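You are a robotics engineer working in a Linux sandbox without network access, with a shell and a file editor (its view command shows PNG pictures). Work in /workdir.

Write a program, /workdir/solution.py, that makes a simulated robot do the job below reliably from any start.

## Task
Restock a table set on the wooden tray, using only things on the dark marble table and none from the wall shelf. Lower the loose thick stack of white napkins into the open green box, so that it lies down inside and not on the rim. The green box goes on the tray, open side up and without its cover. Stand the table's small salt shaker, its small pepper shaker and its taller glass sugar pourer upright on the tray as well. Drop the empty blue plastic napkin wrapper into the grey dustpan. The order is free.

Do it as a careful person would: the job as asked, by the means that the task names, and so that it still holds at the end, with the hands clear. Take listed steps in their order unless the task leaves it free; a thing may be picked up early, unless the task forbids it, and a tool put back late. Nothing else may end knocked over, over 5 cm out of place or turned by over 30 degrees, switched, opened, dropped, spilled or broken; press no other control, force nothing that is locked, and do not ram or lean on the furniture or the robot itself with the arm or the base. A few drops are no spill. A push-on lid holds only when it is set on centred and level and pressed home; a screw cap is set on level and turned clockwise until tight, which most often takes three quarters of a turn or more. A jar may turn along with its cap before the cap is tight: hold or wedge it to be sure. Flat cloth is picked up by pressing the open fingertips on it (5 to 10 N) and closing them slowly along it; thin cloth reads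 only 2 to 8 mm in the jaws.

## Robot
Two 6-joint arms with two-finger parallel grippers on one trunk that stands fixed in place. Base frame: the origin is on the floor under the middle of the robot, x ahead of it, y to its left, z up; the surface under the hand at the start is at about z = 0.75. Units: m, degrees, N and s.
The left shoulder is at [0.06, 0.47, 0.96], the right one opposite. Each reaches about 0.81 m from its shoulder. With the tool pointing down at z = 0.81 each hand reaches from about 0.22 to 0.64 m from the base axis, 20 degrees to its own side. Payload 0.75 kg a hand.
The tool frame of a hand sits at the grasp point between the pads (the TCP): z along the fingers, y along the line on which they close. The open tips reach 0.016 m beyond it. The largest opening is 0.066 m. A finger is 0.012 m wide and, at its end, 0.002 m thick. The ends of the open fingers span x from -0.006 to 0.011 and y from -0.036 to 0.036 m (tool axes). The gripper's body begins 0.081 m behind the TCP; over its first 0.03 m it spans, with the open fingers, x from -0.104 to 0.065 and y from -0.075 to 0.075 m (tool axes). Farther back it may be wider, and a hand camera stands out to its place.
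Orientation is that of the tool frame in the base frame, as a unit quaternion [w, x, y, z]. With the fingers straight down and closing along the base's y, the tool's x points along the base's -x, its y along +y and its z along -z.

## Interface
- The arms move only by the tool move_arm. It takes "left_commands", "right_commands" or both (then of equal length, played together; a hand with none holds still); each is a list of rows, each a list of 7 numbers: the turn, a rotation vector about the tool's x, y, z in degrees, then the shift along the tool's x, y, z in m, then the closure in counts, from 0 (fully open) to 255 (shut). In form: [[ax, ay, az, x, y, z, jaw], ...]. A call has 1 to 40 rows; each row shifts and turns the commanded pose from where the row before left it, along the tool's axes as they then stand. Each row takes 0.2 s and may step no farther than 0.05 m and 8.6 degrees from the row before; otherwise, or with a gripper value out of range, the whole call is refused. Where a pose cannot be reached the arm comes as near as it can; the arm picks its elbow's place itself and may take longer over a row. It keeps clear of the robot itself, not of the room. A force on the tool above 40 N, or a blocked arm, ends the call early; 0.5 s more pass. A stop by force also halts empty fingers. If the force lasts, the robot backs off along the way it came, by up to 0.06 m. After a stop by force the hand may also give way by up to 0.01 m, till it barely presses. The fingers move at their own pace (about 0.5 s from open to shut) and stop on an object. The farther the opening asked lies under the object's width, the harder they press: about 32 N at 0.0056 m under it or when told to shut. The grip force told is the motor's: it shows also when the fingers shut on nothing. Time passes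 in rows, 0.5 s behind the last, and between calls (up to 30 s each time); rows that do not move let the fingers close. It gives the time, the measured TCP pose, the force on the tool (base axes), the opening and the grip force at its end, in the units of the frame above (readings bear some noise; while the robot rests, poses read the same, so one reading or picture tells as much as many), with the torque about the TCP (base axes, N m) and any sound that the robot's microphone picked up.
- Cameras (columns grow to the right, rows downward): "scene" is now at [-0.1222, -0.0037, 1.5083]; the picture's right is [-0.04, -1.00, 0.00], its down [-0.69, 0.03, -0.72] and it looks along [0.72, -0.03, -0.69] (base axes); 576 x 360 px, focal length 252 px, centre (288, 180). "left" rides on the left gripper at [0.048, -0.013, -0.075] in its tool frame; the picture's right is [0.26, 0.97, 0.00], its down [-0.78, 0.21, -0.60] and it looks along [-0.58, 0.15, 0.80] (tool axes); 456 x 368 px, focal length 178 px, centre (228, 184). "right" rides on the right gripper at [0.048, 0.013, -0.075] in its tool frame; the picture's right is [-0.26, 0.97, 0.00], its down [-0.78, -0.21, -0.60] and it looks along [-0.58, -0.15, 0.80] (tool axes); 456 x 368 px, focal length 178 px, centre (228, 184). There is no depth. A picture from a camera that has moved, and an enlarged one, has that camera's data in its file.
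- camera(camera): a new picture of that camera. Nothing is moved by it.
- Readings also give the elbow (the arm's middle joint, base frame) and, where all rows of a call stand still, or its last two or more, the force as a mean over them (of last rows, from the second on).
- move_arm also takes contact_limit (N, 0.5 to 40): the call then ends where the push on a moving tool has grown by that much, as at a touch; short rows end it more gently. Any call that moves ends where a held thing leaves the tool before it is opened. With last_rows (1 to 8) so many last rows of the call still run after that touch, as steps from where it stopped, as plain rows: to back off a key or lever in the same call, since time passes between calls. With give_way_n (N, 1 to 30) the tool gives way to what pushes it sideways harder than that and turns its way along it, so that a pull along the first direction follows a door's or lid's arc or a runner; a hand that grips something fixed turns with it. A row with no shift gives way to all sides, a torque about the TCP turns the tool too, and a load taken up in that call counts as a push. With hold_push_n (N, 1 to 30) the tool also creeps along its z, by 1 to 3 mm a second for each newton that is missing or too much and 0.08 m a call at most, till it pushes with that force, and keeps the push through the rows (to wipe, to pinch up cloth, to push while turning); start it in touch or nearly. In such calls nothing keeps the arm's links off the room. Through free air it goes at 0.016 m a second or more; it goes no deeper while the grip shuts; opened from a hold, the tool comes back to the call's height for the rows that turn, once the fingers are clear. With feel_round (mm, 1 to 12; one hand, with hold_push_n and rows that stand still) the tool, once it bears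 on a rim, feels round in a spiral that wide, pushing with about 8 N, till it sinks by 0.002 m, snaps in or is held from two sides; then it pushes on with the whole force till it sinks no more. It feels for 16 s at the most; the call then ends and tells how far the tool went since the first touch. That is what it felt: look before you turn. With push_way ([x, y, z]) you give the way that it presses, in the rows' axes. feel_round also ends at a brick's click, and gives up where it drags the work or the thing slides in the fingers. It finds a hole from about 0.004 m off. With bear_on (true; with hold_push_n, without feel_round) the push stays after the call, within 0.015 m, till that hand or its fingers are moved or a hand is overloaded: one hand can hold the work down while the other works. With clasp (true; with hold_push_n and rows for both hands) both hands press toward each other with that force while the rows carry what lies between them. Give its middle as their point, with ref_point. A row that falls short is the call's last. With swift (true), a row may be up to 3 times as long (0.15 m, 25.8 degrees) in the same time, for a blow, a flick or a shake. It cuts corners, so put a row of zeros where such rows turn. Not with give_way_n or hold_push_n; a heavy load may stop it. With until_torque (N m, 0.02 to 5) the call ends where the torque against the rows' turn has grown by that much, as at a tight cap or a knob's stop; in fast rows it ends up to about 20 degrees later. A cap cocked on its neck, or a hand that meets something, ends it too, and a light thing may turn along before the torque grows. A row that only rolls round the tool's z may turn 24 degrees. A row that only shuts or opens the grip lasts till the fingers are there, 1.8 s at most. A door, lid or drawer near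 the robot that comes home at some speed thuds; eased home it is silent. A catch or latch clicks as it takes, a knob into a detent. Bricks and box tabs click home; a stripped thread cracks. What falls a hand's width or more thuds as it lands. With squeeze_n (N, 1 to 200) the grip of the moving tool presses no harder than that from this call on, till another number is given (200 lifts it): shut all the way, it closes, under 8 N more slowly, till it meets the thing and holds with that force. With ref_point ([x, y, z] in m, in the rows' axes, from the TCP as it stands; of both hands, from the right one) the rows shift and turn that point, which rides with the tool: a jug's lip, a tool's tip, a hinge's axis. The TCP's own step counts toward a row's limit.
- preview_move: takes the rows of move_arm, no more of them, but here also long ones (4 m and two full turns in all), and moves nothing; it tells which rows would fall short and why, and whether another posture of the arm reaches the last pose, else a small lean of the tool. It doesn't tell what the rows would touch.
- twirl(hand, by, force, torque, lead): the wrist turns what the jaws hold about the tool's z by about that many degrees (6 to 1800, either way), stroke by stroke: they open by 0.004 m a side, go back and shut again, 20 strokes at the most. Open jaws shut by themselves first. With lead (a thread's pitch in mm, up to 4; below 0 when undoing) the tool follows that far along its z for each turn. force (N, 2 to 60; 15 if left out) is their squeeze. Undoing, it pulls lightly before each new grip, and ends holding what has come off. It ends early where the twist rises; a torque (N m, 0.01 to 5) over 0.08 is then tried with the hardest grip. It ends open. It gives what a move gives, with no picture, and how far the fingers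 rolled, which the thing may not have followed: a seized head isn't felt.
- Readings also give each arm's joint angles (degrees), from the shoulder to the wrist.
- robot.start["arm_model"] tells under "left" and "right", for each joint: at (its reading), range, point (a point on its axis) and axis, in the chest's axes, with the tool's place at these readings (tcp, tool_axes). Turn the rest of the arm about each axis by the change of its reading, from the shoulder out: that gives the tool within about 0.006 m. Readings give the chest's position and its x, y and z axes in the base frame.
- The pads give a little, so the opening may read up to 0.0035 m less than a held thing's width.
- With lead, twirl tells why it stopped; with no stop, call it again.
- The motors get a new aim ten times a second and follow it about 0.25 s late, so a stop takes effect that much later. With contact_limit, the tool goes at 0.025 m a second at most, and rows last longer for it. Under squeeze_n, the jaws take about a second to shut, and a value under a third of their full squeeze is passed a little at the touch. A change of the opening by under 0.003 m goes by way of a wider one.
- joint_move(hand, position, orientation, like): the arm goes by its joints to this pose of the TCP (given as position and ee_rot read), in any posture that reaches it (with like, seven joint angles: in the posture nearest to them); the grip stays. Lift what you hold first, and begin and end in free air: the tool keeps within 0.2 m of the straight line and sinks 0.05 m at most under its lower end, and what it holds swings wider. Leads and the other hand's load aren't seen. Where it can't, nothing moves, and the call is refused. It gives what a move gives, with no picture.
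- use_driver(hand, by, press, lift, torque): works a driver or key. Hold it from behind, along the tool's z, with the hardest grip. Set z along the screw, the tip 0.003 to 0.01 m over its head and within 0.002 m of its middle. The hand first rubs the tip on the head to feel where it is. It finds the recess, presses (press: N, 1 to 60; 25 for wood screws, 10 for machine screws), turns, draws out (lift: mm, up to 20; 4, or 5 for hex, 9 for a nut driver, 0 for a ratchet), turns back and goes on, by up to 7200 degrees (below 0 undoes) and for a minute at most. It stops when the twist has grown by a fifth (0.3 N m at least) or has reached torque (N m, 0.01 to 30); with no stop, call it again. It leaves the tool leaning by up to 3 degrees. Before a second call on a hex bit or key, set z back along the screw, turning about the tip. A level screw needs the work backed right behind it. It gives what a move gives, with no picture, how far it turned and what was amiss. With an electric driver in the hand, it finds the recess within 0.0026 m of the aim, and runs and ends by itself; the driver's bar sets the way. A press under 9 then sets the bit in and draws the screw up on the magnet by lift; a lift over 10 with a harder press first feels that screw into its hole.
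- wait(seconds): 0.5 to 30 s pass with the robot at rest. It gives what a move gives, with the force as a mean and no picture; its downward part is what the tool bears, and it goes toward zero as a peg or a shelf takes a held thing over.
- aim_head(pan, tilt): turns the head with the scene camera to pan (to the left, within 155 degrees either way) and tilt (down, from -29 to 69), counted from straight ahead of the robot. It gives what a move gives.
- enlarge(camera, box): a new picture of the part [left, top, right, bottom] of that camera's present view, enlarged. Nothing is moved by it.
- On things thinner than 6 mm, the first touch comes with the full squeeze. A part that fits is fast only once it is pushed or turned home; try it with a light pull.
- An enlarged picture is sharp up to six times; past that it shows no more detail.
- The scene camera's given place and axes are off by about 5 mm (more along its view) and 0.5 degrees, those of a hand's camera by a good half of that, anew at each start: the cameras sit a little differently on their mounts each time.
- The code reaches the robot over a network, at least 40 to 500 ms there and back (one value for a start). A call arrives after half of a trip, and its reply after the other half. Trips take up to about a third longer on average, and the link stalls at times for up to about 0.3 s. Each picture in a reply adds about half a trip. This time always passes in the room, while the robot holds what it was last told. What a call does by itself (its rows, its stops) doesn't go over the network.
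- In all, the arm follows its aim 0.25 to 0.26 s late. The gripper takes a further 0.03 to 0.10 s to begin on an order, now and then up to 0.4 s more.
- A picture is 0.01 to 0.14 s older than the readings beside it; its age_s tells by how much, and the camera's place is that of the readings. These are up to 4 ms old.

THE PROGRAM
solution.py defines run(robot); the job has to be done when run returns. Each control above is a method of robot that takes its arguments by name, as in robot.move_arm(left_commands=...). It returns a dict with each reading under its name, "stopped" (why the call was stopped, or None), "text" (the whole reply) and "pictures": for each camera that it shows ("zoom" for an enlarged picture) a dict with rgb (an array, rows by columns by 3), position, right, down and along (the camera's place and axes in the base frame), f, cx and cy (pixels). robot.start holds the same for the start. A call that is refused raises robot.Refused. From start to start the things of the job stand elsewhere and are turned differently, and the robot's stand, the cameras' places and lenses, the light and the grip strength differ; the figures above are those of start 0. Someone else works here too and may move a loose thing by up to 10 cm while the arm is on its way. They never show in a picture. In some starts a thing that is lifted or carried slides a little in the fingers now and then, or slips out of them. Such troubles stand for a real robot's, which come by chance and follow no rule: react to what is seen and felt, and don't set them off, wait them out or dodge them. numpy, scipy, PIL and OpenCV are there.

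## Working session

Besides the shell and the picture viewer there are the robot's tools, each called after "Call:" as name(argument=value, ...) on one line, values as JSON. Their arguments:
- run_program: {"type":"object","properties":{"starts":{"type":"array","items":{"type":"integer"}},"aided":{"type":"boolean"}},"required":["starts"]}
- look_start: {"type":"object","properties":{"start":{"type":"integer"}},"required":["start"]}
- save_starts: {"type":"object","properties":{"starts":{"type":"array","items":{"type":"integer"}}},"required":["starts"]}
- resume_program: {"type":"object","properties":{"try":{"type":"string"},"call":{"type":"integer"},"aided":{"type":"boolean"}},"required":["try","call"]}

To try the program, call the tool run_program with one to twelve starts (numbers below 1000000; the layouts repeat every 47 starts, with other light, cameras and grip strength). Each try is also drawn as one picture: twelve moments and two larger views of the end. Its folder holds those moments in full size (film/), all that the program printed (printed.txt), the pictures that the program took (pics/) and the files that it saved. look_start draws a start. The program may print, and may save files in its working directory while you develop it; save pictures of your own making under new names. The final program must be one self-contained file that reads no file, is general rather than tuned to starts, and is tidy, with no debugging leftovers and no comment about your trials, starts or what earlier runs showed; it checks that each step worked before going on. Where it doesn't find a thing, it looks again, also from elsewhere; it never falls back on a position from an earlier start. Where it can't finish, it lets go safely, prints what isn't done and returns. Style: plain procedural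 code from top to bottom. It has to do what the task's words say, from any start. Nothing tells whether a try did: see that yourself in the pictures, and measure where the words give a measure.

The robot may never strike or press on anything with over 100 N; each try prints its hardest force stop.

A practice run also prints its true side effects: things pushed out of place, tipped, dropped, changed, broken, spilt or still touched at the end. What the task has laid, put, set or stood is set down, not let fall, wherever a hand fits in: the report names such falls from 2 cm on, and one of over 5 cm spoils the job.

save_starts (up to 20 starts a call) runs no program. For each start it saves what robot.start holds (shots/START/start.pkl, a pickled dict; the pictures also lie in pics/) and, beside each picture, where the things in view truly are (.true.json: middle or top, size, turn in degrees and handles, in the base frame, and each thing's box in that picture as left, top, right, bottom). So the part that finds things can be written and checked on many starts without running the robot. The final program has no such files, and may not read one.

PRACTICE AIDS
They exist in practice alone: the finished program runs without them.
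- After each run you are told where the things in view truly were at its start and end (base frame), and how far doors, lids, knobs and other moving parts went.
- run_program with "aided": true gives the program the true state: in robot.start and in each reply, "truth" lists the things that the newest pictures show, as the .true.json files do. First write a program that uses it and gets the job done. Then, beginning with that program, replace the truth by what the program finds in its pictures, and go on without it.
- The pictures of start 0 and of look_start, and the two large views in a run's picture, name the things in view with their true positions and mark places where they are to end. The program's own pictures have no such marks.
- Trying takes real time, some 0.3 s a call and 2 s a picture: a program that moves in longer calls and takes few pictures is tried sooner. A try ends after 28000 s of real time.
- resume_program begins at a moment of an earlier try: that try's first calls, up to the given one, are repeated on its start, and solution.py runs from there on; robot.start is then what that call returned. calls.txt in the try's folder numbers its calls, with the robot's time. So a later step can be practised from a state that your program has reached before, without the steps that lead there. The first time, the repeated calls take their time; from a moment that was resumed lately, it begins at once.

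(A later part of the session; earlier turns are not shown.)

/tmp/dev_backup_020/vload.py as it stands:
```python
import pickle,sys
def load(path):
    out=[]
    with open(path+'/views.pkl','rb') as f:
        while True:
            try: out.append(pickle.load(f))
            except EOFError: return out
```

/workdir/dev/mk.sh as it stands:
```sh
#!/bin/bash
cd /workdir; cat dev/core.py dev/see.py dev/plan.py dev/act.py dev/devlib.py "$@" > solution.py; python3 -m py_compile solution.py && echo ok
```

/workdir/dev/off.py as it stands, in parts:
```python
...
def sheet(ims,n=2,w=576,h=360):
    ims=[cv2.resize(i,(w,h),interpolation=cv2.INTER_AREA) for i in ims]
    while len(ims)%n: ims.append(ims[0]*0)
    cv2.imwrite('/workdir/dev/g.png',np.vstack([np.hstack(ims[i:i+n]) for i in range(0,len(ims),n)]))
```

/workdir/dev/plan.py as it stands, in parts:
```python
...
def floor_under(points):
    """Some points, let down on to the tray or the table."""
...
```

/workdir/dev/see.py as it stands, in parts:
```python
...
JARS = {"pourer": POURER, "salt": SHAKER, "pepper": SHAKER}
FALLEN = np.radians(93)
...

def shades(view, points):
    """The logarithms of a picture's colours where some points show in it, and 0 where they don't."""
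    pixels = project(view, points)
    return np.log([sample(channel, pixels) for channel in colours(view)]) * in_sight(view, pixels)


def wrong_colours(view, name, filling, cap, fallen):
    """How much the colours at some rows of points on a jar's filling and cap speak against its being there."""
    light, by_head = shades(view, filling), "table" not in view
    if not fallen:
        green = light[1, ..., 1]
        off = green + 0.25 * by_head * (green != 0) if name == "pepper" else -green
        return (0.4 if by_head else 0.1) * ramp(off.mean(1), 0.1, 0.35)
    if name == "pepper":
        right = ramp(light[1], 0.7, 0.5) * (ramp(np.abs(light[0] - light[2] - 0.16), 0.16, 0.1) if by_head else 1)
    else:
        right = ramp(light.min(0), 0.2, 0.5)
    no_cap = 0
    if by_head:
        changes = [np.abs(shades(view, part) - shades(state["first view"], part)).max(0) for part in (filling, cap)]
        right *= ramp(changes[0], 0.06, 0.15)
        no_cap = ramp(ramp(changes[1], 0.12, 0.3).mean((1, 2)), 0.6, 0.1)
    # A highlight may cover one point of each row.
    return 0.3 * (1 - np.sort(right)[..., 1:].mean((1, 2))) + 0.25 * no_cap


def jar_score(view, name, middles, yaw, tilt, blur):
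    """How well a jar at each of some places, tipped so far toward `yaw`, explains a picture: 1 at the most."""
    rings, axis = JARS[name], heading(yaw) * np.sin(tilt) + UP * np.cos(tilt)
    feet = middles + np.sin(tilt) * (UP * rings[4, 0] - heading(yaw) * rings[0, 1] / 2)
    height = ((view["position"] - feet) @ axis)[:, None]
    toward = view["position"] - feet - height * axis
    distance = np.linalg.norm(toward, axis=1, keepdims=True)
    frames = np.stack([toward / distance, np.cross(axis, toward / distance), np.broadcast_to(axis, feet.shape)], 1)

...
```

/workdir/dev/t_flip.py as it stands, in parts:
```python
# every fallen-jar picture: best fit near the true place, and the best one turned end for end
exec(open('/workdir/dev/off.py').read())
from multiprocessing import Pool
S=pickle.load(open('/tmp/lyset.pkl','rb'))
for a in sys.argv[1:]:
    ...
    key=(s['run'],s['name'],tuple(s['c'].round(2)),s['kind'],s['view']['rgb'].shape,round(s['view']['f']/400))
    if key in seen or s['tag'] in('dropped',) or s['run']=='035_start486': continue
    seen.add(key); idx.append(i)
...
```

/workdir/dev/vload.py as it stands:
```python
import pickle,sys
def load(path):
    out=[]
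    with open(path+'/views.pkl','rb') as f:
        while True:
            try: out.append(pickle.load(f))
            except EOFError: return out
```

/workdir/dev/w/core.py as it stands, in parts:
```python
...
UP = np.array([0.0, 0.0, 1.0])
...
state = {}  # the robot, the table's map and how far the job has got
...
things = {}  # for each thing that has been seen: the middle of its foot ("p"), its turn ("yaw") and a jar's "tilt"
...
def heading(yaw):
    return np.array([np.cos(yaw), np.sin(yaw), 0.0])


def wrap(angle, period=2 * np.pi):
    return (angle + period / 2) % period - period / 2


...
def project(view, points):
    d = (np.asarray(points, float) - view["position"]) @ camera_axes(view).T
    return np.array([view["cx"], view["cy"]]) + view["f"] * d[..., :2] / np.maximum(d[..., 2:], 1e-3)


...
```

```bash
cd /workdir; cp dev/solution_v1_17of17.py solution.py; cat dev/t_plan.py; cat dev/off.py; cat dev/devlib.py; nproc; free -g; cat runs/047_start27/log.txt | grep -n -E "=====|plan|found pepper|pepper" | head -80
```

```text
import sys,glob,json,time
for f in ('core','see','plan'): exec(open(f'/workdir/dev/{f}.py').read())
np.set_printoptions(precision=3,suppress=True,linewidth=200)
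D=lambda a:int(round(np.degrees(wrap(a))))
def layout(s):
    d={}
    for f in glob.glob(f'/workdir/shots/{s}/pics/*.true.json'):
        for t in json.load(open(f))['things']: d[t['name']+('T' if 'top' in t else '')]=t
    things.clear(); P=lambda t:np.r_[t.get('centre',t.get('top'))[:2],TABLE]
    things['deck']={'p':UP*TABLE,'yaw':0}
    for n,k,y in(('stack','napkin stack',7),('box','spare napkin box',0),('tray','trayT',90),('dustpan','dustpanT',0),('wrapper','napkin wrapper',105),('pourer','sugar pourer',0),('salt','salt shaker',0),('pepper','pepper shaker',0)):
        things[n]={'p':P(d[k]),'yaw':np.radians(d[k].get('yaw',0)+y)}
    things['cream box']={'p':things['stack']['p']+[.23,-.67,0],'yaw':.14}
def one(a):
    global BEHIND
    s,BEHIND=a
    layout(s); t=time.time(); out=f'{s:2d} '; cs=[]
    del things['wrapper']
    for n in JARS:
        spot=jar_spot(n); c,l,a,b=plan_jar('right',n,on_tray(*spot)); out+=f'{n[:2]} c{c:.1f} l{D(l)} | '; things[n]={'p':on_tray(*spot),'yaw':0}; cs.append(c)
    c,r,a,b=plan_stack(); out+=f'stk c{c:.1f} r{D(r)} {D(a)} {D(b)} | '; del things['stack']; cs.append(c)
    c,h,side,l,a,spot,turn=plan_box(); c-=10*reach_to("left",on_tray(*spot)); out+=f'box {h[0]} c{c:.1f} s{side} l{D(l)} {D(a)} {(spot*1000).round().astype(int)} {D(turn+things["tray"]["yaw"])}'; cs.append(c)
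    P=[things[n]['p'] for n in JARS]; cs.append(min(np.linalg.norm(P[i]-P[j]) for i,j in((0,1),(0,2),(1,2)))*1000)
    return out+f' {time.time()-t:.1f}s',cs
if __name__=='__main__':
  from multiprocessing import Pool
  for B in map(float,sys.argv[1:]):
    o=Pool(2).map(one,[(s,B) for s in range(30)]); c=np.array([x[1] for x in o])
    print(B,'mean',c.mean(0),'max',c.max(0),'min gap',c[:,-1].min())
    for x in o:
        if max(x[1][:5])>6: print(x[0])
import sys; sys.path.insert(0,'/workdir/dev')
from vload import *
for f in ('core','see','plan'): exec(open(f'/workdir/dev/{f}.py').read())
np.set_printoptions(precision=3,suppress=True,linewidth=200)
def log(*a): pass
NAME={'stack':'napkin stack','box':'spare napkin box','tray':'tray_top','dustpan':'dustpan_top','wrapper':'napkin wrapper','pourer':'sugar pourer','salt':'salt shaker','pepper':'pepper shaker'}
def use(r):
    state['table colour']=r['colour']; things.clear(); things.update(r['things']); return r['views'][0]
def draw(v,shape=None,p=None,R=None,t=None):
    im=v['rgb'][...,::-1].copy() if t is None else cv2.cvtColor((tint(v,t).clip(0,1)*255).astype(np.uint8),cv2.COLOR_GRAY2BGR)
    if 'hidden' in v: im[v['hidden']]=im[v['hidden']]//2+np.uint8([40,0,0])
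    if shape is not None:
        pts,_=outline(v,shape,p,R)
        for u in project(v,p+pts@R.T): cv2.circle(im,tuple(np.clip(u,-9,9999).astype(int)),1,(0,0,255),-1)
    return im
def sheet(ims,n=2,w=576,h=360):
    ims=[cv2.resize(i,(w,h),interpolation=cv2.INTER_AREA) for i in ims]
    while len(ims)%n: ims.append(ims[0]*0)
    cv2.imwrite('/workdir/dev/g.png',np.vstack([np.hstack(ims[i:i+n]) for i in range(0,len(ims),n)]))
import pickle
np.set_printoptions(precision=4,suppress=True,linewidth=250)
LOG=open('log.txt','w'); DEV={'n':-1,'truth':{},'t':0}
def log(*a):
    print(*[np.round(x,1) if isinstance(x,np.ndarray) and x.size and np.abs(x).max()>1.5 else x for x in a],file=LOG); LOG.flush()
def devnote(r):
    DEV['n']+=1; DEV['t']=r.get('time',DEV['t'])
    if 'left_position' in r: DEV['r']=r
    for t in r.get('truth',[]): DEV['truth'][t['name']+('_top' if 'top' in t else '')]=t
    return r
def devmove(h,p,R,stopped):
    at,ax=tool_pose(h); a=arms[h]
    e='jaws' if p is None else f"err={np.round(1000*(at-p),1)} rot={np.degrees(np.linalg.norm(to_vector(ax@R.T))):.1f}"
    snd=[l for l in DEV['r']['text'].split('\n') if 'sound' in l or 'heard' in l]
    log(f"[{DEV['n']}] t={DEV['t']} {h[0]} p={at} {e} F={np.round(a['force'],0)} open={a['opening']} grip={a['grip']}",('STOP '+stopped[:110]) if stopped else '',*snd)
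def T(name): return DEV['truth'][name]
def tlog(name): DEV['truth'] and log('   ',{k:v for k,v in T(name).items() if k not in('box','size')})
rad=np.radians
NAME={'stack':'napkin stack','box':'spare napkin box','tray':'tray_top','dustpan':'dustpan_top','wrapper':'napkin wrapper','pourer':'sugar pourer','salt':'salt shaker','pepper':'pepper shaker'}
def devsave(tag,view):
    import copy
    keep=lambda v:{k:x for k,x in v.items() if k not in TINTS and k not in('colours','light') and isinstance(k,str)}
    with open('views.pkl','ab') as f:
        pickle.dump(dict(tag=tag,n=DEV['n'],views=[keep(v) for v in (view if isinstance(view,list) else [view])],truth=dict(DEV['truth']),things=copy.deepcopy(things),colour=state['table colour'],tool={h:tool_pose(h) for h in arms},opening={h:arms[h]['opening'] for h in arms}),f)
def tpos(name):
    t=DEV['truth'].get(NAME.get(name))
    return None if t is None else np.array(t.get('centre',t.get('top')))
def devfound(name,f,view):
    t=DEV['truth'].get(NAME.get(name)); e=''
    if f and t:
        d=(f['p']-tpos(name))*[1,1,0]
        if name=='box' and 'off' not in DEV: DEV['off']=d
        e=f"vs truth {(d[:2]*1000).round(0)}"
        if t.get('tilt'): e+=f" TILT {t['tilt']} z {tpos(name)[2]}"
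        if f.get('tilt'): e+=' FALLEN'
        if 'yaw' in t and name in BLOCKS: e+=f" {np.degrees(wrap(f['yaw']-rad(t['yaw']+90*(name=='tray')),BLOCKS[name][1])):.1f}"
    log(f"[{DEV['n']}] found",name,'hand' if 'table' in view else 'head',f and f"{f['p'].round(3)} {np.degrees(f['yaw']):.0f} s={f['score']:.2f}",e)
    if view['rgb'].shape[1]<1000: devsave('spot '+name,view)
def devshot(tag,p):
    devsave(tag,close_view(p+UP*.03,.16))
def devstack(tag):
    if not DEV['truth']: return
    devsave('stack '+tag,close_view(things['box']['p']+UP*.05,.12) if tag!='gripped' else close_view(things['stack']['p'],.12)); s=T('napkin stack'); b=T('spare napkin box')
    log('>>',tag,'stack-box',((np.array(s['centre'])-b['centre'])*1000).round(),'top',s['top_z'],'box',b['centre'],b['yaw'],b['tilt'],'open',arms['left']['opening'],arms['left']['force'].round())
def devair(hand,held,views,middle,R,score):
    at,axes=tool_pose(hand); e=''
    if DEV['truth']:
        t=T('napkin stack'); e=f"c err {((middle-t['centre']-DEV['off'])*1000).round(1)}"
    log('>> air',f'{score:.2f}','open',arms[hand]['opening'],'turn',np.degrees(to_vector((axes@held[1]).T@R)).round(1),'shift',((axes@held[1]).T@(middle-.017*R[:,2]-at-axes@held[0])*1000).round(1),e)
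    devsave('air',views)
def devend():
    devsave('end',close_view(np.array([.5,.1,.76]),.33))
_begin=begin
def begin(robot):
    for h in SIDE:
        if h not in robot.start.get('pictures',{}):
            robot.start.update({k:v for k,v in robot.move_arm(**{h+'_commands':[[0]*7]*4}).items() if k!='pictures'})
            robot.start.setdefault('pictures',{})[h]=robot.camera(camera=h)['pictures'][h]
    _begin(robot)
2
               total        used        free      shared  buff/cache   available
Mem:               3           0           3           0           0           3
Swap:              0           0           0
14:   jar score pepper 0 0.62
15:[10] found pepper head [ 0.31  -0.258  0.75 ] 0 s=0.62 vs truth [-4.  7.]
34:===== wrapper 0
56:===== pourer 0
57:plan pourer 5.5 [60.  86.1  7.9]
79:   jar score pepper 0 0.59
80:[59] found pepper head [ 0.309 -0.257  0.75 ] 0 s=0.59 vs truth [-5.  8.]
81:===== pourer 1
82:plan pourer 5.5 [60.  98.   7.9]
120:===== salt 0
121:plan salt 4.2 [ 40.  118.5  12.8]
150:   jar score pepper 0 0.67
151:[114] found pepper head [ 0.309 -0.258  0.75 ] 0 s=0.67 vs truth [-5.  7.]
152:===== pepper 0
153:plan pepper 3.2 [ 30.  115.4  72.1]
156:   jar score pepper 0 0.67
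157:[117] found pepper hand [ 0.309 -0.258  0.75 ] 0 s=0.67 vs truth [-5.  7.]
160:   jar score pepper 0 0.58
161:[119] found pepper hand [ 0.308 -0.258  0.75 ] 0 s=0.58 vs truth [-6.  7.]
170:   jar score pepper 0 0.25
171:[127] found pepper hand None 
172:   jar score pepper 0 0.21
173:[128] found pepper head None 
175:   jar score pepper 0 0.2
176:[131] found pepper head None 
187:   jar score pepper 0 0.33
188:   jar score pepper 2 0.29
189:[138] found pepper head [ 0.327 -0.228  0.75 ] 250 s=0.29 vs truth [-17. -22.] TILT 93 z 0.769 FALLEN
200:   jar score pepper 0 0.33
201:   jar score pepper 2 0.29
202:[145] found pepper head [ 0.327 -0.228  0.75 ] 250 s=0.29 vs truth [-17. -22.] TILT 93 z 0.769 FALLEN
203:===== pepper 1
204:plan raising pepper 0.7 right 250.00000000000003 [ 0.  0. -1.] [-0.9397  0.342   0.    ]
214:   jar score pepper 2 0.36
215:[155] found pepper hand [ 0.327 -0.227  0.75 ] 246 s=0.36 vs truth [-17. -21.] TILT 93 z 0.769 FALLEN
227:   jar score pepper 0 0.33
228:   jar score pepper 2 0.29
229:[163] found pepper head [ 0.327 -0.228  0.75 ] 250 s=0.29 vs truth [-17. -22.] TILT 93 z 0.769 FALLEN
230:===== pepper 2
231:plan raising pepper 0.7 right 250.00000000000003 [ 0.  0. -1.] [-0.9397  0.342   0.    ]
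242:   jar score pepper 2 0.39
243:[174] found pepper hand [ 0.327 -0.223  0.75 ] 240 s=0.39 vs truth [-17. -17.] TILT 93 z 0.769 FALLEN
255:   jar score pepper 0 0.33
256:   jar score pepper 2 0.29
257:[182] found pepper head [ 0.326 -0.227  0.75 ] 250 s=0.29 vs truth [-18. -21.] TILT 93 z 0.769 FALLEN
258:===== pepper 3
259:plan raising pepper 0.7 right 250.00000000000003 [ 0.  0. -1.] [-0.9397  0.342   0.    ]
270:   jar score pepper 2 0.38
271:[193] found pepper hand [ 0.328 -0.226  0.75 ] 246 s=0.38 vs truth [-16. -20.] TILT 93 z 0.768 FALLEN
283:   jar score pepper 0 0.33
284:   jar score pepper 2 0.28
285:[201] found pepper head [ 0.327 -0.227  0.75 ] 248 s=0.28 vs truth [-17. -21.] TILT 93 z 0.768 FALLEN
286:===== pepper 4
287:plan raising pepper 0.7 right 248.00000000000006 [ 0.  0. -1.] [-0.9272  0.3746  0.    ]
297:   jar score pepper 2 0.43
298:[211] found pepper hand [ 0.327 -0.226  0.75 ] 246 s=0.43 vs truth [-17. -20.] TILT 93 z 0.768 FALLEN
302:===== stack 0
305:plan stack 3.1 [-90. 276. 269.]
355:===== box 0
356:plan box 11.5 right -1 [50.  89.2  3.2] [-0.028  0.046]
392:   jar score pepper 2 0.39
393:[298] found pepper head [ 0.327 -0.228  0.75 ] 250 s=0.39 vs truth [-17. -22.] TILT 93 z 0.768 FALLEN
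394:===== pepper 0
395:plan raising pepper 0.7 right 250.00000000000009 [ 0.  0. -1.] [-0.9397  0.342   0.    ]
405:   jar score pepper 2 0.4
406:[308] found pepper hand [ 0.326 -0.227  0.75 ] 246 s=0.40 vs truth [-18. -21.] TILT 93 z 0.768 FALLEN
417:   jar score pepper 0 0.33
418:   jar score pepper 2 0.28
419:[316] found pepper head [ 0.327 -0.227  0.75 ] 248 s=0.28 vs truth [-17. -21.] TILT 93 z 0.768 FALLEN
420:===== pepper 1
421:plan raising pepper 0.7 right 248.00000000000006 [ 0.  0. -1.] [-0.9272  0.3746  0.    ]
431:   jar score pepper 2 0.41
432:[326] found pepper hand [ 0.327 -0.227  0.75 ] 246 s=0.41 vs truth [-17. -21.] TILT 93 z 0.768 FALLEN
443:   jar score pepper 0 0.33
444:   jar score pepper 2 0.28
445:[334] found pepper head [ 0.327 -0.227  0.75 ] 248 s=0.28 vs truth [-17. -21.] TILT 93 z 0.768 FALLEN
446:===== pepper 2
447:plan raising pepper 0.7 right 248.00000000000006 [ 0.  0. -1.] [-0.9272  0.3746  0.    ]
457:   jar score pepper 2 0.4
458:[344] found pepper hand [ 0.327 -0.227  0.75 ] 246 s=0.40 vs truth [-17. -21.] TILT 93 z 0.768 FALLEN
```

```bash
cd /workdir; sed -n 196,226p runs/047_start27/log.txt | cut -c1-200; ls /tmp/lyset.pkl; python3 - <<'E'
exec(open('/workdir/dev/off.py').read())
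S=pickle.load(open('/tmp/lyset.pkl','rb'))
print(len(S))
seen=set(); ims=[]
for i,s in enumerate(S):
    key=(s['run'],s['name'],tuple(s['c'].round(2)),s['kind'])
    if key in seen or s['tag']=='dropped' or s['run']=='035_start486' or s['kind']!='hand': continue
    seen.add(key); v=s['view']; im=v['rgb'][...,::-1].copy()
    u=project(v,s['c']).astype(int); r=int(.085*v['f']/np.linalg.norm(s['c']-v['position']))
    im=cv2.copyMakeBorder(im,r,r,r,r,0)[max(u[1],0):u[1]+2*r,max(u[0],0):u[0]+2*r].copy(); im=cv2.resize(im,(220,220)); cv2.putText(im,f'{i} {s["name"]}',(2,14),0,.5,(0,255,255)); ims.append(im)
print(len(ims)); sheet(ims,7,220,220)
E
```

```text
   jar score pourer 0 0.54
[145] found pourer head [ 0.716 -0.197  0.759] 0 s=0.54 vs truth [-5.  4.]
   jar score salt 0 0.56
[145] found salt head [ 0.643 -0.161  0.759] 0 s=0.56 vs truth [-9.  5.]
   jar score pepper 0 0.33
   jar score pepper 2 0.29
[145] found pepper head [ 0.327 -0.228  0.75 ] 250 s=0.29 vs truth [-17. -22.] TILT 93 z 0.769 FALLEN
===== pepper 1
plan raising pepper 0.7 right 250.00000000000003 [ 0.  0. -1.] [-0.9397  0.342   0.    ]
[146] t=297.4 r p=[ 0.3191 -0.2544  0.8539] err=[ 1.9 -0.4  0.8] rot=0.6 F=[-9. -8.  2.] open=0.0551 grip=0.1 
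locate right surprise [0.2 0.  0.3] [-0.   0.1  0. ] sd [0.4 0.3 0.5]
[148] t=300.6 r p=[ 0.3188 -0.2537  0.8131] err=[1.6 0.3 0. ] rot=0.3 F=[3. 3. 6.] open=0.0551 grip=0.1 
[149] t=303.3 r p=[ 0.317  -0.2541  0.7735] err=[-0.2 -0.   0.3] rot=0.8 F=[4. 2. 7.] open=0.0551 grip=0.1 
[150] t=308.8 r p=[ 0.316  -0.2555  0.7713] jaws F=[1. 0. 4.] open=0.0 grip=7.4 
[152] t=311.7 r p=[ 0.3156 -0.255   0.7708] jaws F=[2. 2. 3.] open=0.055 grip=0.0 
[153] t=313.8 r p=[ 0.3154 -0.2553  0.8612] err=[-0.3 -0.3  0.5] rot=0.1 F=[  0.  -1. -10.] open=0.055 grip=0.0 
[154] found tray head [ 0.637 -0.086  0.75 ] 3 s=0.92 vs truth [-6.  7.] -0.8
locate right surprise [ 0.2 -0.1  0.1] [-0.  0.  0.] sd [0.4 0.4 0.5]
   jar score pepper 2 0.36
[155] found pepper hand [ 0.327 -0.227  0.75 ] 246 s=0.36 vs truth [-17. -21.] TILT 93 z 0.769 FALLEN
[156] t=321.5 r p=[ 0.2214 -0.4911  1.0618] err=[ 1.4 -1.1  1.8] rot=1.1 F=[ 2.  1. -9.] open=0.0659 grip=0.1 
[163] found tray head [ 0.638 -0.087  0.75 ] 3 s=0.93 vs truth [-5.  6.] -0.7
[163] found dustpan head [0.648 0.251 0.75 ] -0 s=0.76 vs truth [-2. 11.] -0.1
[163] found stack head [0.418 0.237 0.75 ] 6 s=0.86 vs truth [-2.  7.]
[163] found box head [0.336 0.104 0.75 ] -1 s=1.00 vs truth [-3.  7.] -0.0
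[163] found cream box head [ 0.642 -0.434  0.75 ] 7 s=0.78 
[163] found wrapper head [0.673 0.236 0.75 ] 88 s=1.00 vs truth [6. 6.]
   jar score pourer 0 0.54
[163] found pourer head [ 0.716 -0.197  0.759] 0 s=0.54 vs truth [-5.  4.]
   jar score salt 0 0.56
[163] found salt head [ 0.643 -0.161  0.759] 0 s=0.56 vs truth [-9.  5.]
/tmp/lyset.pkl
255
31
```

View /workdir/dev/g.png

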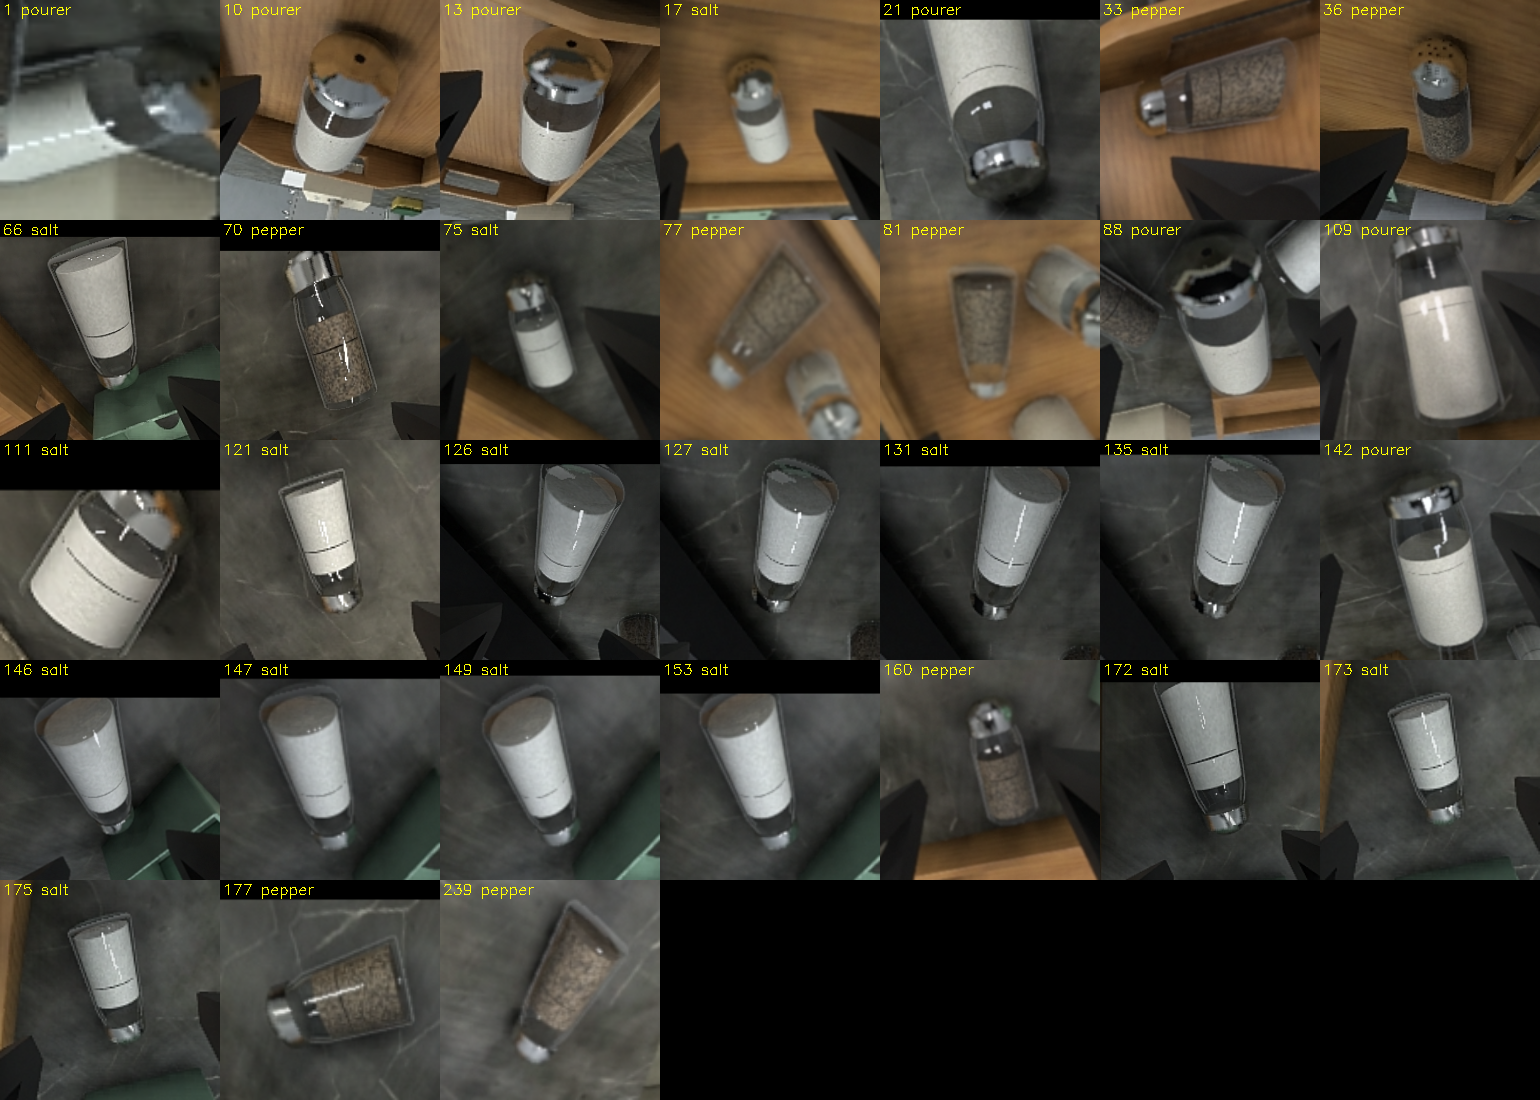

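```bash
cd /workdir; cat > dev/t_cap.py <<'E'
exec(open('/workdir/dev/off.py').read().replace("dev/{f}.py","dev/v1/{f}.py"))
from multiprocessing import Pool
S=pickle.load(open('/tmp/lyset.pkl','rb'))
seen=set(); idx=[]
for i,s in enumerate(S):
    key=(s['run'],s['name'],tuple(s['c'].round(2)),s['kind'],s['view']['rgb'].shape,round(s['view']['f']/400))
    if key in seen or s['tag'] in('dropped',) or s['run']=='035_start486': continue
    seen.add(key); idx.append(i)
def one(i):
    s=S[i]; v=dict(s['view']); state['table colour']=s['colour']; state['first view']=dict(s['first']); name=s['name']; foot=s['c']*[1,1,0]
    things.clear(); things.update(s['things']); things.pop(name,None)
    g=np.mgrid[-.045:.045:.002,-.045:.045:.002].reshape(2,-1).T; P=floor_under(foot+np.c_[g,0*g[:,0]])
    yaws=np.radians(np.arange(0,360,6)); sc=np.array([jar_score(v,name,P,y,FALLEN,1.5) for y in yaws])
    near=np.linalg.norm(g,axis=1)<.013
    a,k=np.unravel_index((sc*near).argmax(),sc.shape)
    other=np.abs(wrap(yaws-yaws[a]))>2.4
    b,m=np.unravel_index((sc*other[:,None]).argmax(),sc.shape)
    return dict(i=i,true=(P[k],yaws[a],sc[a,k]),flip=(P[m],yaws[b],sc[b,m]))
with Pool(2) as P_: R=P_.map(one,idx)
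pickle.dump(R,open('/tmp/fits.pkl','wb'))
E
time python3 dev/t_cap.py
cat > dev/t_cap2.py <<'E'
exec(open('/workdir/dev/off.py').read().replace("dev/{f}.py","dev/v1/{f}.py"))
S=pickle.load(open('/tmp/lyset.pkl','rb')); R=pickle.load(open('/tmp/fits.pkl','rb'))
def cap(v,name,p,yaw):
    rings=JARS[name]; axis=heading(yaw)*np.sin(FALLEN)+UP*np.cos(FALLEN)
    feet=p+np.sin(FALLEN)*(UP*rings[4,0]-heading(yaw)*rings[0,1]/2)
    t=v['position']-feet; t-=axis*(t@axis); t/=np.linalg.norm(t); s=np.cross(axis,t)
    pts=np.array([feet+r*(np.cos(a)*t+np.sin(a)*s)+h*axis for r,h in np.linspace(rings[1],rings[2],3) for a in np.linspace(-.9,.9,5)])
    return pts
for kind in('head','hand'):
  for r in R:
    s=S[r['i']]
    if s['kind']!=kind: continue
    v=dict(s['view']); state['table colour']=s['colour']; f=dict(s['first'])
    out=f"{r['i']:3d} {kind} {s['name']:6s} {'tray' if r['true'][0][2]>.755 else 'marb'}"
    for k in('true','flip'):
        pts=cap(v,s['name'],*r[k][:2]); b=np.sort(shades(v,pts)[2]); d=np.sort(shades(v,pts)[2]-shades(f,pts)[2])
        out+=f" | {k} {r[k][2]:.2f} top {b[-3:].mean():5.2f} rng {b[-3:].mean()-b[:3].mean():.2f} d {d[-3:].mean():5.2f}"
    print(out)
E
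python3 dev/t_cap2.py
```

```text
  0 head pourer marb | true 0.53 top  0.57 rng 0.91 d  0.84 | flip 0.40 top  0.19 rng 0.28 d -0.01
  5 head pourer marb | true 0.42 top  0.58 rng 1.04 d  0.83 | flip 0.51 top  0.00 rng 0.00 d  0.08
  6 head salt   marb | true 0.26 top  0.00 rng 0.00 d  0.00 | flip 0.40 top -0.12 rng 0.17 d  0.04
  8 head pourer tray | true 0.47 top  0.74 rng 1.01 d  0.73 | flip 0.21 top  0.30 rng 0.61 d  0.42
 11 head pourer tray | true 0.44 top  0.73 rng 1.11 d  0.97 | flip 0.23 top  0.31 rng 1.08 d  0.50
 15 head salt   tray | true 0.62 top  0.74 rng 1.06 d  0.82 | flip 0.43 top -0.09 rng 0.20 d -0.07
 19 head pourer marb | true 0.54 top  0.47 rng 1.19 d  0.42 | flip 0.34 top  0.37 rng 0.57 d -0.06
 23 head salt   marb | true 0.55 top  0.78 rng 1.00 d  1.09 | flip 0.35 top  0.06 rng 0.25 d  0.13
 31 head pepper tray | true 0.57 top  0.78 rng 1.27 d  0.81 | flip 0.45 top  0.14 rng 0.33 d  0.26
 40 head pepper tray | true 0.58 top  0.73 rng 1.09 d  0.70 | flip 0.42 top  0.28 rng 0.39 d  0.26
 51 head salt   marb | true 0.53 top  0.76 rng 0.78 d  1.08 | flip 0.32 top  0.02 rng 0.21 d  0.08
 52 head pepper tray | true 0.58 top  0.63 rng 1.08 d  0.61 | flip 0.37 top  0.20 rng 0.26 d  0.22
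 53 head pourer marb | true 0.03 top  0.49 rng 1.29 d  0.00 | flip -0.55 top  1.12 rng 1.47 d  0.00
 54 head salt   marb | true 0.02 top  0.76 rng 1.07 d  0.00 | flip -0.57 top  0.59 rng 1.16 d  0.00
 55 head pourer marb | true -0.55 top  1.12 rng 1.51 d  0.00 | flip -0.55 top  1.12 rng 1.51 d  0.00
 56 head pourer marb | true 0.09 top  0.73 rng 1.01 d  0.16 | flip -0.59 top  1.13 rng 1.51 d  0.02
 58 head salt   marb | true 0.03 top  0.77 rng 1.09 d  0.00 | flip -0.58 top  0.61 rng 1.12 d  0.00
 59 head salt   marb | true 0.20 top  0.76 rng 0.95 d  0.17 | flip -0.55 top  0.69 rng 1.21 d  0.13
 64 head salt   marb | true 0.46 top  0.81 rng 1.33 d  1.12 | flip 0.39 top -0.04 rng 0.31 d  0.17
 68 head pepper marb | true 0.30 top  0.71 rng 1.19 d  0.80 | flip 0.29 top -0.07 rng 0.37 d  0.01
 73 head salt   marb | true 0.52 top  0.69 rng 1.15 d  0.68 | flip 0.31 top -0.42 rng 0.76 d  0.06
 78 head pepper tray | true 0.48 top  0.54 rng 0.83 d  0.51 | flip 0.39 top  0.19 rng 1.13 d  0.05
 82 head pepper tray | true 0.50 top  0.60 rng 0.82 d  0.55 | flip 0.40 top -0.30 rng 0.63 d  0.70
 85 head pepper tray | true 0.44 top  0.55 rng 0.74 d  0.50 | flip 0.38 top -0.22 rng 0.67 d  0.69
 86 head pourer marb | true 0.61 top  0.00 rng 0.00 d  0.42 | flip 0.42 top  1.02 rng 0.62 d  1.24
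 89 head salt   marb | true 0.59 top  0.83 rng 1.04 d  1.37 | flip 0.48 top -0.02 rng 0.33 d -0.32
 95 head pepper marb | true 0.36 top  0.68 rng 1.04 d  0.76 | flip 0.26 top  0.10 rng 0.13 d  0.05
105 head salt   marb | true 0.54 top  0.72 rng 0.87 d  1.29 | flip 0.47 top -0.04 rng 0.32 d -0.14
106 head pepper marb | true 0.29 top  0.62 rng 0.62 d  0.71 | flip 0.19 top  0.15 rng 0.12 d  0.13
107 head pourer marb | true 0.53 top  0.00 rng 0.00 d  0.20 | flip 0.38 top  0.85 rng 1.52 d  1.30
112 head salt   marb | true 0.61 top  0.87 rng 1.17 d  0.92 | flip 0.34 top  1.09 rng 1.03 d  1.14
124 head salt   marb | true 0.57 top  0.64 rng 1.11 d  0.86 | flip 0.39 top -0.07 rng 0.18 d  0.36
128 head salt   marb | true 0.54 top  0.76 rng 1.51 d  1.00 | flip 0.40 top -0.25 rng 0.12 d -0.09
132 head salt   marb | true 0.52 top  0.79 rng 1.61 d  1.15 | flip 0.41 top -0.15 rng 0.37 d -0.02
136 head salt   marb | true 0.55 top  0.75 rng 1.57 d  1.06 | flip 0.39 top -0.13 rng 0.37 d  0.11
140 head pourer marb | true 0.47 top  0.46 rng 1.39 d  0.62 | flip 0.36 top  0.36 rng 0.83 d  0.55
144 head salt   marb | true 0.42 top  0.89 rng 0.75 d  0.68 | flip 0.42 top -0.64 rng 0.20 d -0.20
150 head salt   marb | true 0.53 top  0.64 rng 1.04 d  0.90 | flip 0.34 top -0.50 rng 0.27 d -0.12
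154 head salt   marb | true 0.60 top  0.80 rng 1.19 d  1.12 | flip 0.37 top -0.50 rng 0.65 d -0.08
158 head pepper marb | true 0.54 top  0.79 rng 1.17 d  0.88 | flip 0.40 top -0.73 rng 0.46 d  0.03
170 head salt   marb | true 0.60 top  0.89 rng 1.22 d  0.99 | flip 0.42 top -0.25 rng 0.43 d -0.11
178 head pepper marb | true 0.53 top  0.57 rng 0.80 d  0.59 | flip 0.38 top -0.18 rng 0.48 d  0.36
237 head pepper marb | true 0.62 top  0.80 rng 1.22 d  0.96 | flip 0.31 top -0.77 rng 0.48 d  0.06
240 head pepper marb | true 0.29 top  0.91 rng 1.76 d  1.11 | flip 0.34 top -0.12 rng 0.28 d  0.52
254 head pepper marb | true 0.23 top  0.72 rng 1.32 d  0.90 | flip 0.30 top -0.14 rng 0.25 d  0.63
  1 hand pourer marb | true 0.41 top  0.57 rng 0.83 d  0.69 | flip 0.41 top  0.97 rng 0.74 d  0.99
 10 hand pourer tray | true 0.70 top  0.78 rng 0.94 d  0.78 | flip 0.55 top  0.99 rng 0.38 d  1.17
 13 hand pourer tray | true 0.74 top  0.60 rng 0.93 d  0.95 | flip 0.62 top  0.95 rng 0.47 d  0.96
 17 hand salt   tray | true 0.65 top  0.80 rng 0.91 d  0.86 | flip 0.57 top  0.94 rng 0.83 d  0.98
 21 hand pourer marb | true 0.41 top  0.13 rng 0.99 d -0.04 | flip 0.33 top  0.00 rng 0.00 d  0.12
 33 hand pepper tray | true 0.43 top  0.48 rng 1.33 d  0.49 | flip 0.35 top -0.14 rng 0.38 d -0.10
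 36 hand pepper tray | true 0.61 top  0.64 rng 1.19 d  0.58 | flip 0.51 top  0.05 rng 0.71 d  0.15
 66 hand salt   marb | true 0.60 top  0.18 rng 1.09 d  0.50 | flip 0.59 top  0.00 rng 0.00 d  0.48
 70 hand pepper marb | true 0.33 top  0.11 rng 0.19 d  0.12 | flip 0.28 top  0.07 rng 0.23 d  0.26
 75 hand salt   marb | true 0.59 top  0.63 rng 1.11 d  0.70 | flip 0.48 top -0.26 rng 0.73 d  0.19
 77 hand pepper tray | true 0.40 top  0.09 rng 0.41 d  0.08 | flip 0.34 top  0.67 rng 0.89 d  0.68
 81 hand pepper tray | true 0.48 top  0.61 rng 0.72 d  0.57 | flip 0.42 top -0.00 rng 0.14 d  0.99
 88 hand pourer marb | true 0.75 top  0.69 rng 0.85 d  1.06 | flip 0.65 top  1.00 rng 0.30 d  1.85
109 hand pourer marb | true 0.54 top  0.82 rng 0.83 d  1.07 | flip 0.38 top -0.12 rng 0.87 d -0.20
111 hand salt   marb | true 0.71 top  0.87 rng 1.08 d  0.98 | flip 0.50 top  0.06 rng 0.31 d  0.31
121 hand salt   marb | true 0.53 top  0.84 rng 1.13 d  0.86 | flip 0.41 top  0.05 rng 0.66 d  0.11
126 hand salt   marb | true 0.52 top  0.67 rng 2.39 d  0.99 | flip 0.57 top  0.07 rng 0.18 d  0.44
127 hand salt   marb | true 0.56 top  0.61 rng 2.04 d  0.85 | flip 0.52 top  0.01 rng 0.37 d  0.16
131 hand salt   marb | true 0.59 top  0.46 rng 1.36 d  0.73 | flip 0.58 top  0.00 rng 0.00 d  0.45
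135 hand salt   marb | true 0.61 top  0.46 rng 1.34 d  0.71 | flip 0.61 top  0.03 rng 0.05 d  0.46
142 hand pourer marb | true 0.58 top  0.78 rng 1.22 d  0.92 | flip 0.40 top -0.01 rng 0.71 d  0.23
146 hand salt   marb | true 0.60 top  0.45 rng 1.24 d  0.54 | flip 0.55 top  0.00 rng 0.31 d  0.62
147 hand salt   marb | true 0.61 top  0.59 rng 0.84 d  0.96 | flip 0.67 top  0.02 rng 0.11 d  0.97
149 hand salt   marb | true 0.61 top  0.60 rng 0.84 d  0.88 | flip 0.65 top  0.00 rng 0.35 d  0.86
153 hand salt   marb | true 0.60 top  0.63 rng 0.93 d  0.93 | flip 0.60 top  0.00 rng 0.15 d  1.06
160 hand pepper marb | true 0.54 top  0.58 rng 0.86 d  0.78 | flip 0.40 top -0.91 rng 0.43 d -0.20
172 hand salt   marb | true 0.45 top  0.86 rng 1.26 d  0.85 | flip 0.40 top  0.00 rng 0.00 d  0.42
173 hand salt   marb | true 0.61 top  0.60 rng 0.87 d  0.61 | flip 0.38 top -0.15 rng 0.34 d  0.32
175 hand salt   marb | true 0.61 top  0.73 rng 1.01 d  0.69 | flip 0.38 top -0.14 rng 0.35 d  0.14
177 hand pepper marb | true 0.37 top  0.27 rng 0.38 d  0.22 | flip 0.35 top  0.64 rng 0.92 d  0.69
239 hand pepper marb | true 0.49 top  0.68 rng 0.90 d  0.68 | flip 0.41 top  0.20 rng 0.20 d  0.75
real	1m31.070s
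user	2m47.666s
sys	0m2.662s
```

```bash
cd /workdir; cp dev/v1/see.py dev/see.py; cat dev/ed.py; cat dev/t_ly.py; python3 - <<'E'
import sys; sys.path.insert(0,'/workdir/dev')
s=open('dev/see.py').read()
a=s.index('def shades('); b=s.index('def jar_score(')
print(s[a:b])
E
```

```text
def sub(f,a,b,new):
    s=open(f).read(); i=s.index(a); j=s.index(b,i); open(f,'w').write(s[:i]+new+s[j:])
def rep(f,a,b):
    s=open(f).read(); assert s.count(a)==1,(f,a,s.count(a)); open(f,'w').write(s.replace(a,b))
exec(open('/workdir/dev/off.py').read())
import time
from multiprocessing import Pool
S=pickle.load(open('/tmp/lyset.pkl','rb'))
if len(sys.argv)>1: exec(open(sys.argv[1]).read())
seen=set(); idx=[]
for i,s in enumerate(S):
    key=(s['name'],tuple(s['c'].round(2)),s['kind'],s['view']['rgb'].shape,round(s['view']['f']/200))
    if key in seen or s['tag'] in('dropped','end') or i in (1,53,54,55,58) or s['kind']=='hand': continue
    seen.add(key); idx.append(i)
def one(i):
    s=S[i]; v=dict(s['view']); state['table colour']=s['colour']; state['first view']=dict(s['first']); name=s['name']; foot=s['c']*[1,1,0]
    things.clear(); things.update(s['things']); things.pop(name,None)
    for k in JARS:
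        if k in things and things[k].get('tilt') and k!=name: things.pop(k)
    out=[]
    def log_(*a): out.append(a[-1])
    globals()['log']=log_
    t0=time.time(); f=find_jar(v,name,FALLEN); t1=time.time()-t0
    ok=f is not None and np.linalg.norm((f['p']-foot)[:2])<.025
    # best false: block the true place
    things['pepper' if name!='pepper' else 'salt']=dict(p=floor_under(foot),yaw=0); keep=dict(SOLIDS)
    for k in('pepper','salt'): SOLIDS[k]=[(0,0,0,0,.06 if name=='pourer' else .04,.1)]
    g=find_jar(v,name,FALLEN); SOLIDS.update(keep)
    return f"{i} {name} {s['kind']} {'OK ' if ok else 'BAD'} {f and ((f['p']-foot)[:2]*1000).round()} yaw {f and round(np.degrees(f['yaw']))} (t {s['t']['yaw']}) scores {out} false at {g and g['p'][:2].round(2)} {t1:.0f}s"
with Pool(2) as P:
    for l in P.imap(one,idx): print(l)
def shades(view, points):
    """The logarithms of a picture's colours where some points show in it, and 0 where they don't."""
    pixels = project(view, points)
    return np.log([sample(channel, pixels) for channel in colours(view)]) * in_sight(view, pixels)


def wrong_colours(view, name, filling, cap, fallen):
    """How much the colours at some points of a jar's filling and cap speak against its being there."""
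    light, by_head = shades(view, filling), "table" not in view
    if not fallen:
        off = light[1] + 0.25 * by_head * (light[1] != 0) if name == "pepper" else -light[1]
        return (0.4 if by_head else 0.1) * ramp(off.mean(1), 0.1, 0.35)
    if name == "pepper":
        right = ramp(light[1], 0.7, 0.5) * (ramp(np.abs(light[0] - light[2] - 0.16), 0.16, 0.1) if by_head else 1)
    else:
        right = ramp(light.min(0), 0.2, 0.5)
    if not by_head:
        return 0.3 * (1 - right.mean(1))
    changes = [np.abs(shades(view, part) - shades(state["first view"], part)).max(0) for part in (filling, cap)]
    return 0.3 * (1 - (right * ramp(changes[0], 0.06, 0.15)).mean(1)) + 0.2 * ramp(changes[1].max(1), 0.3, 0.1)
```

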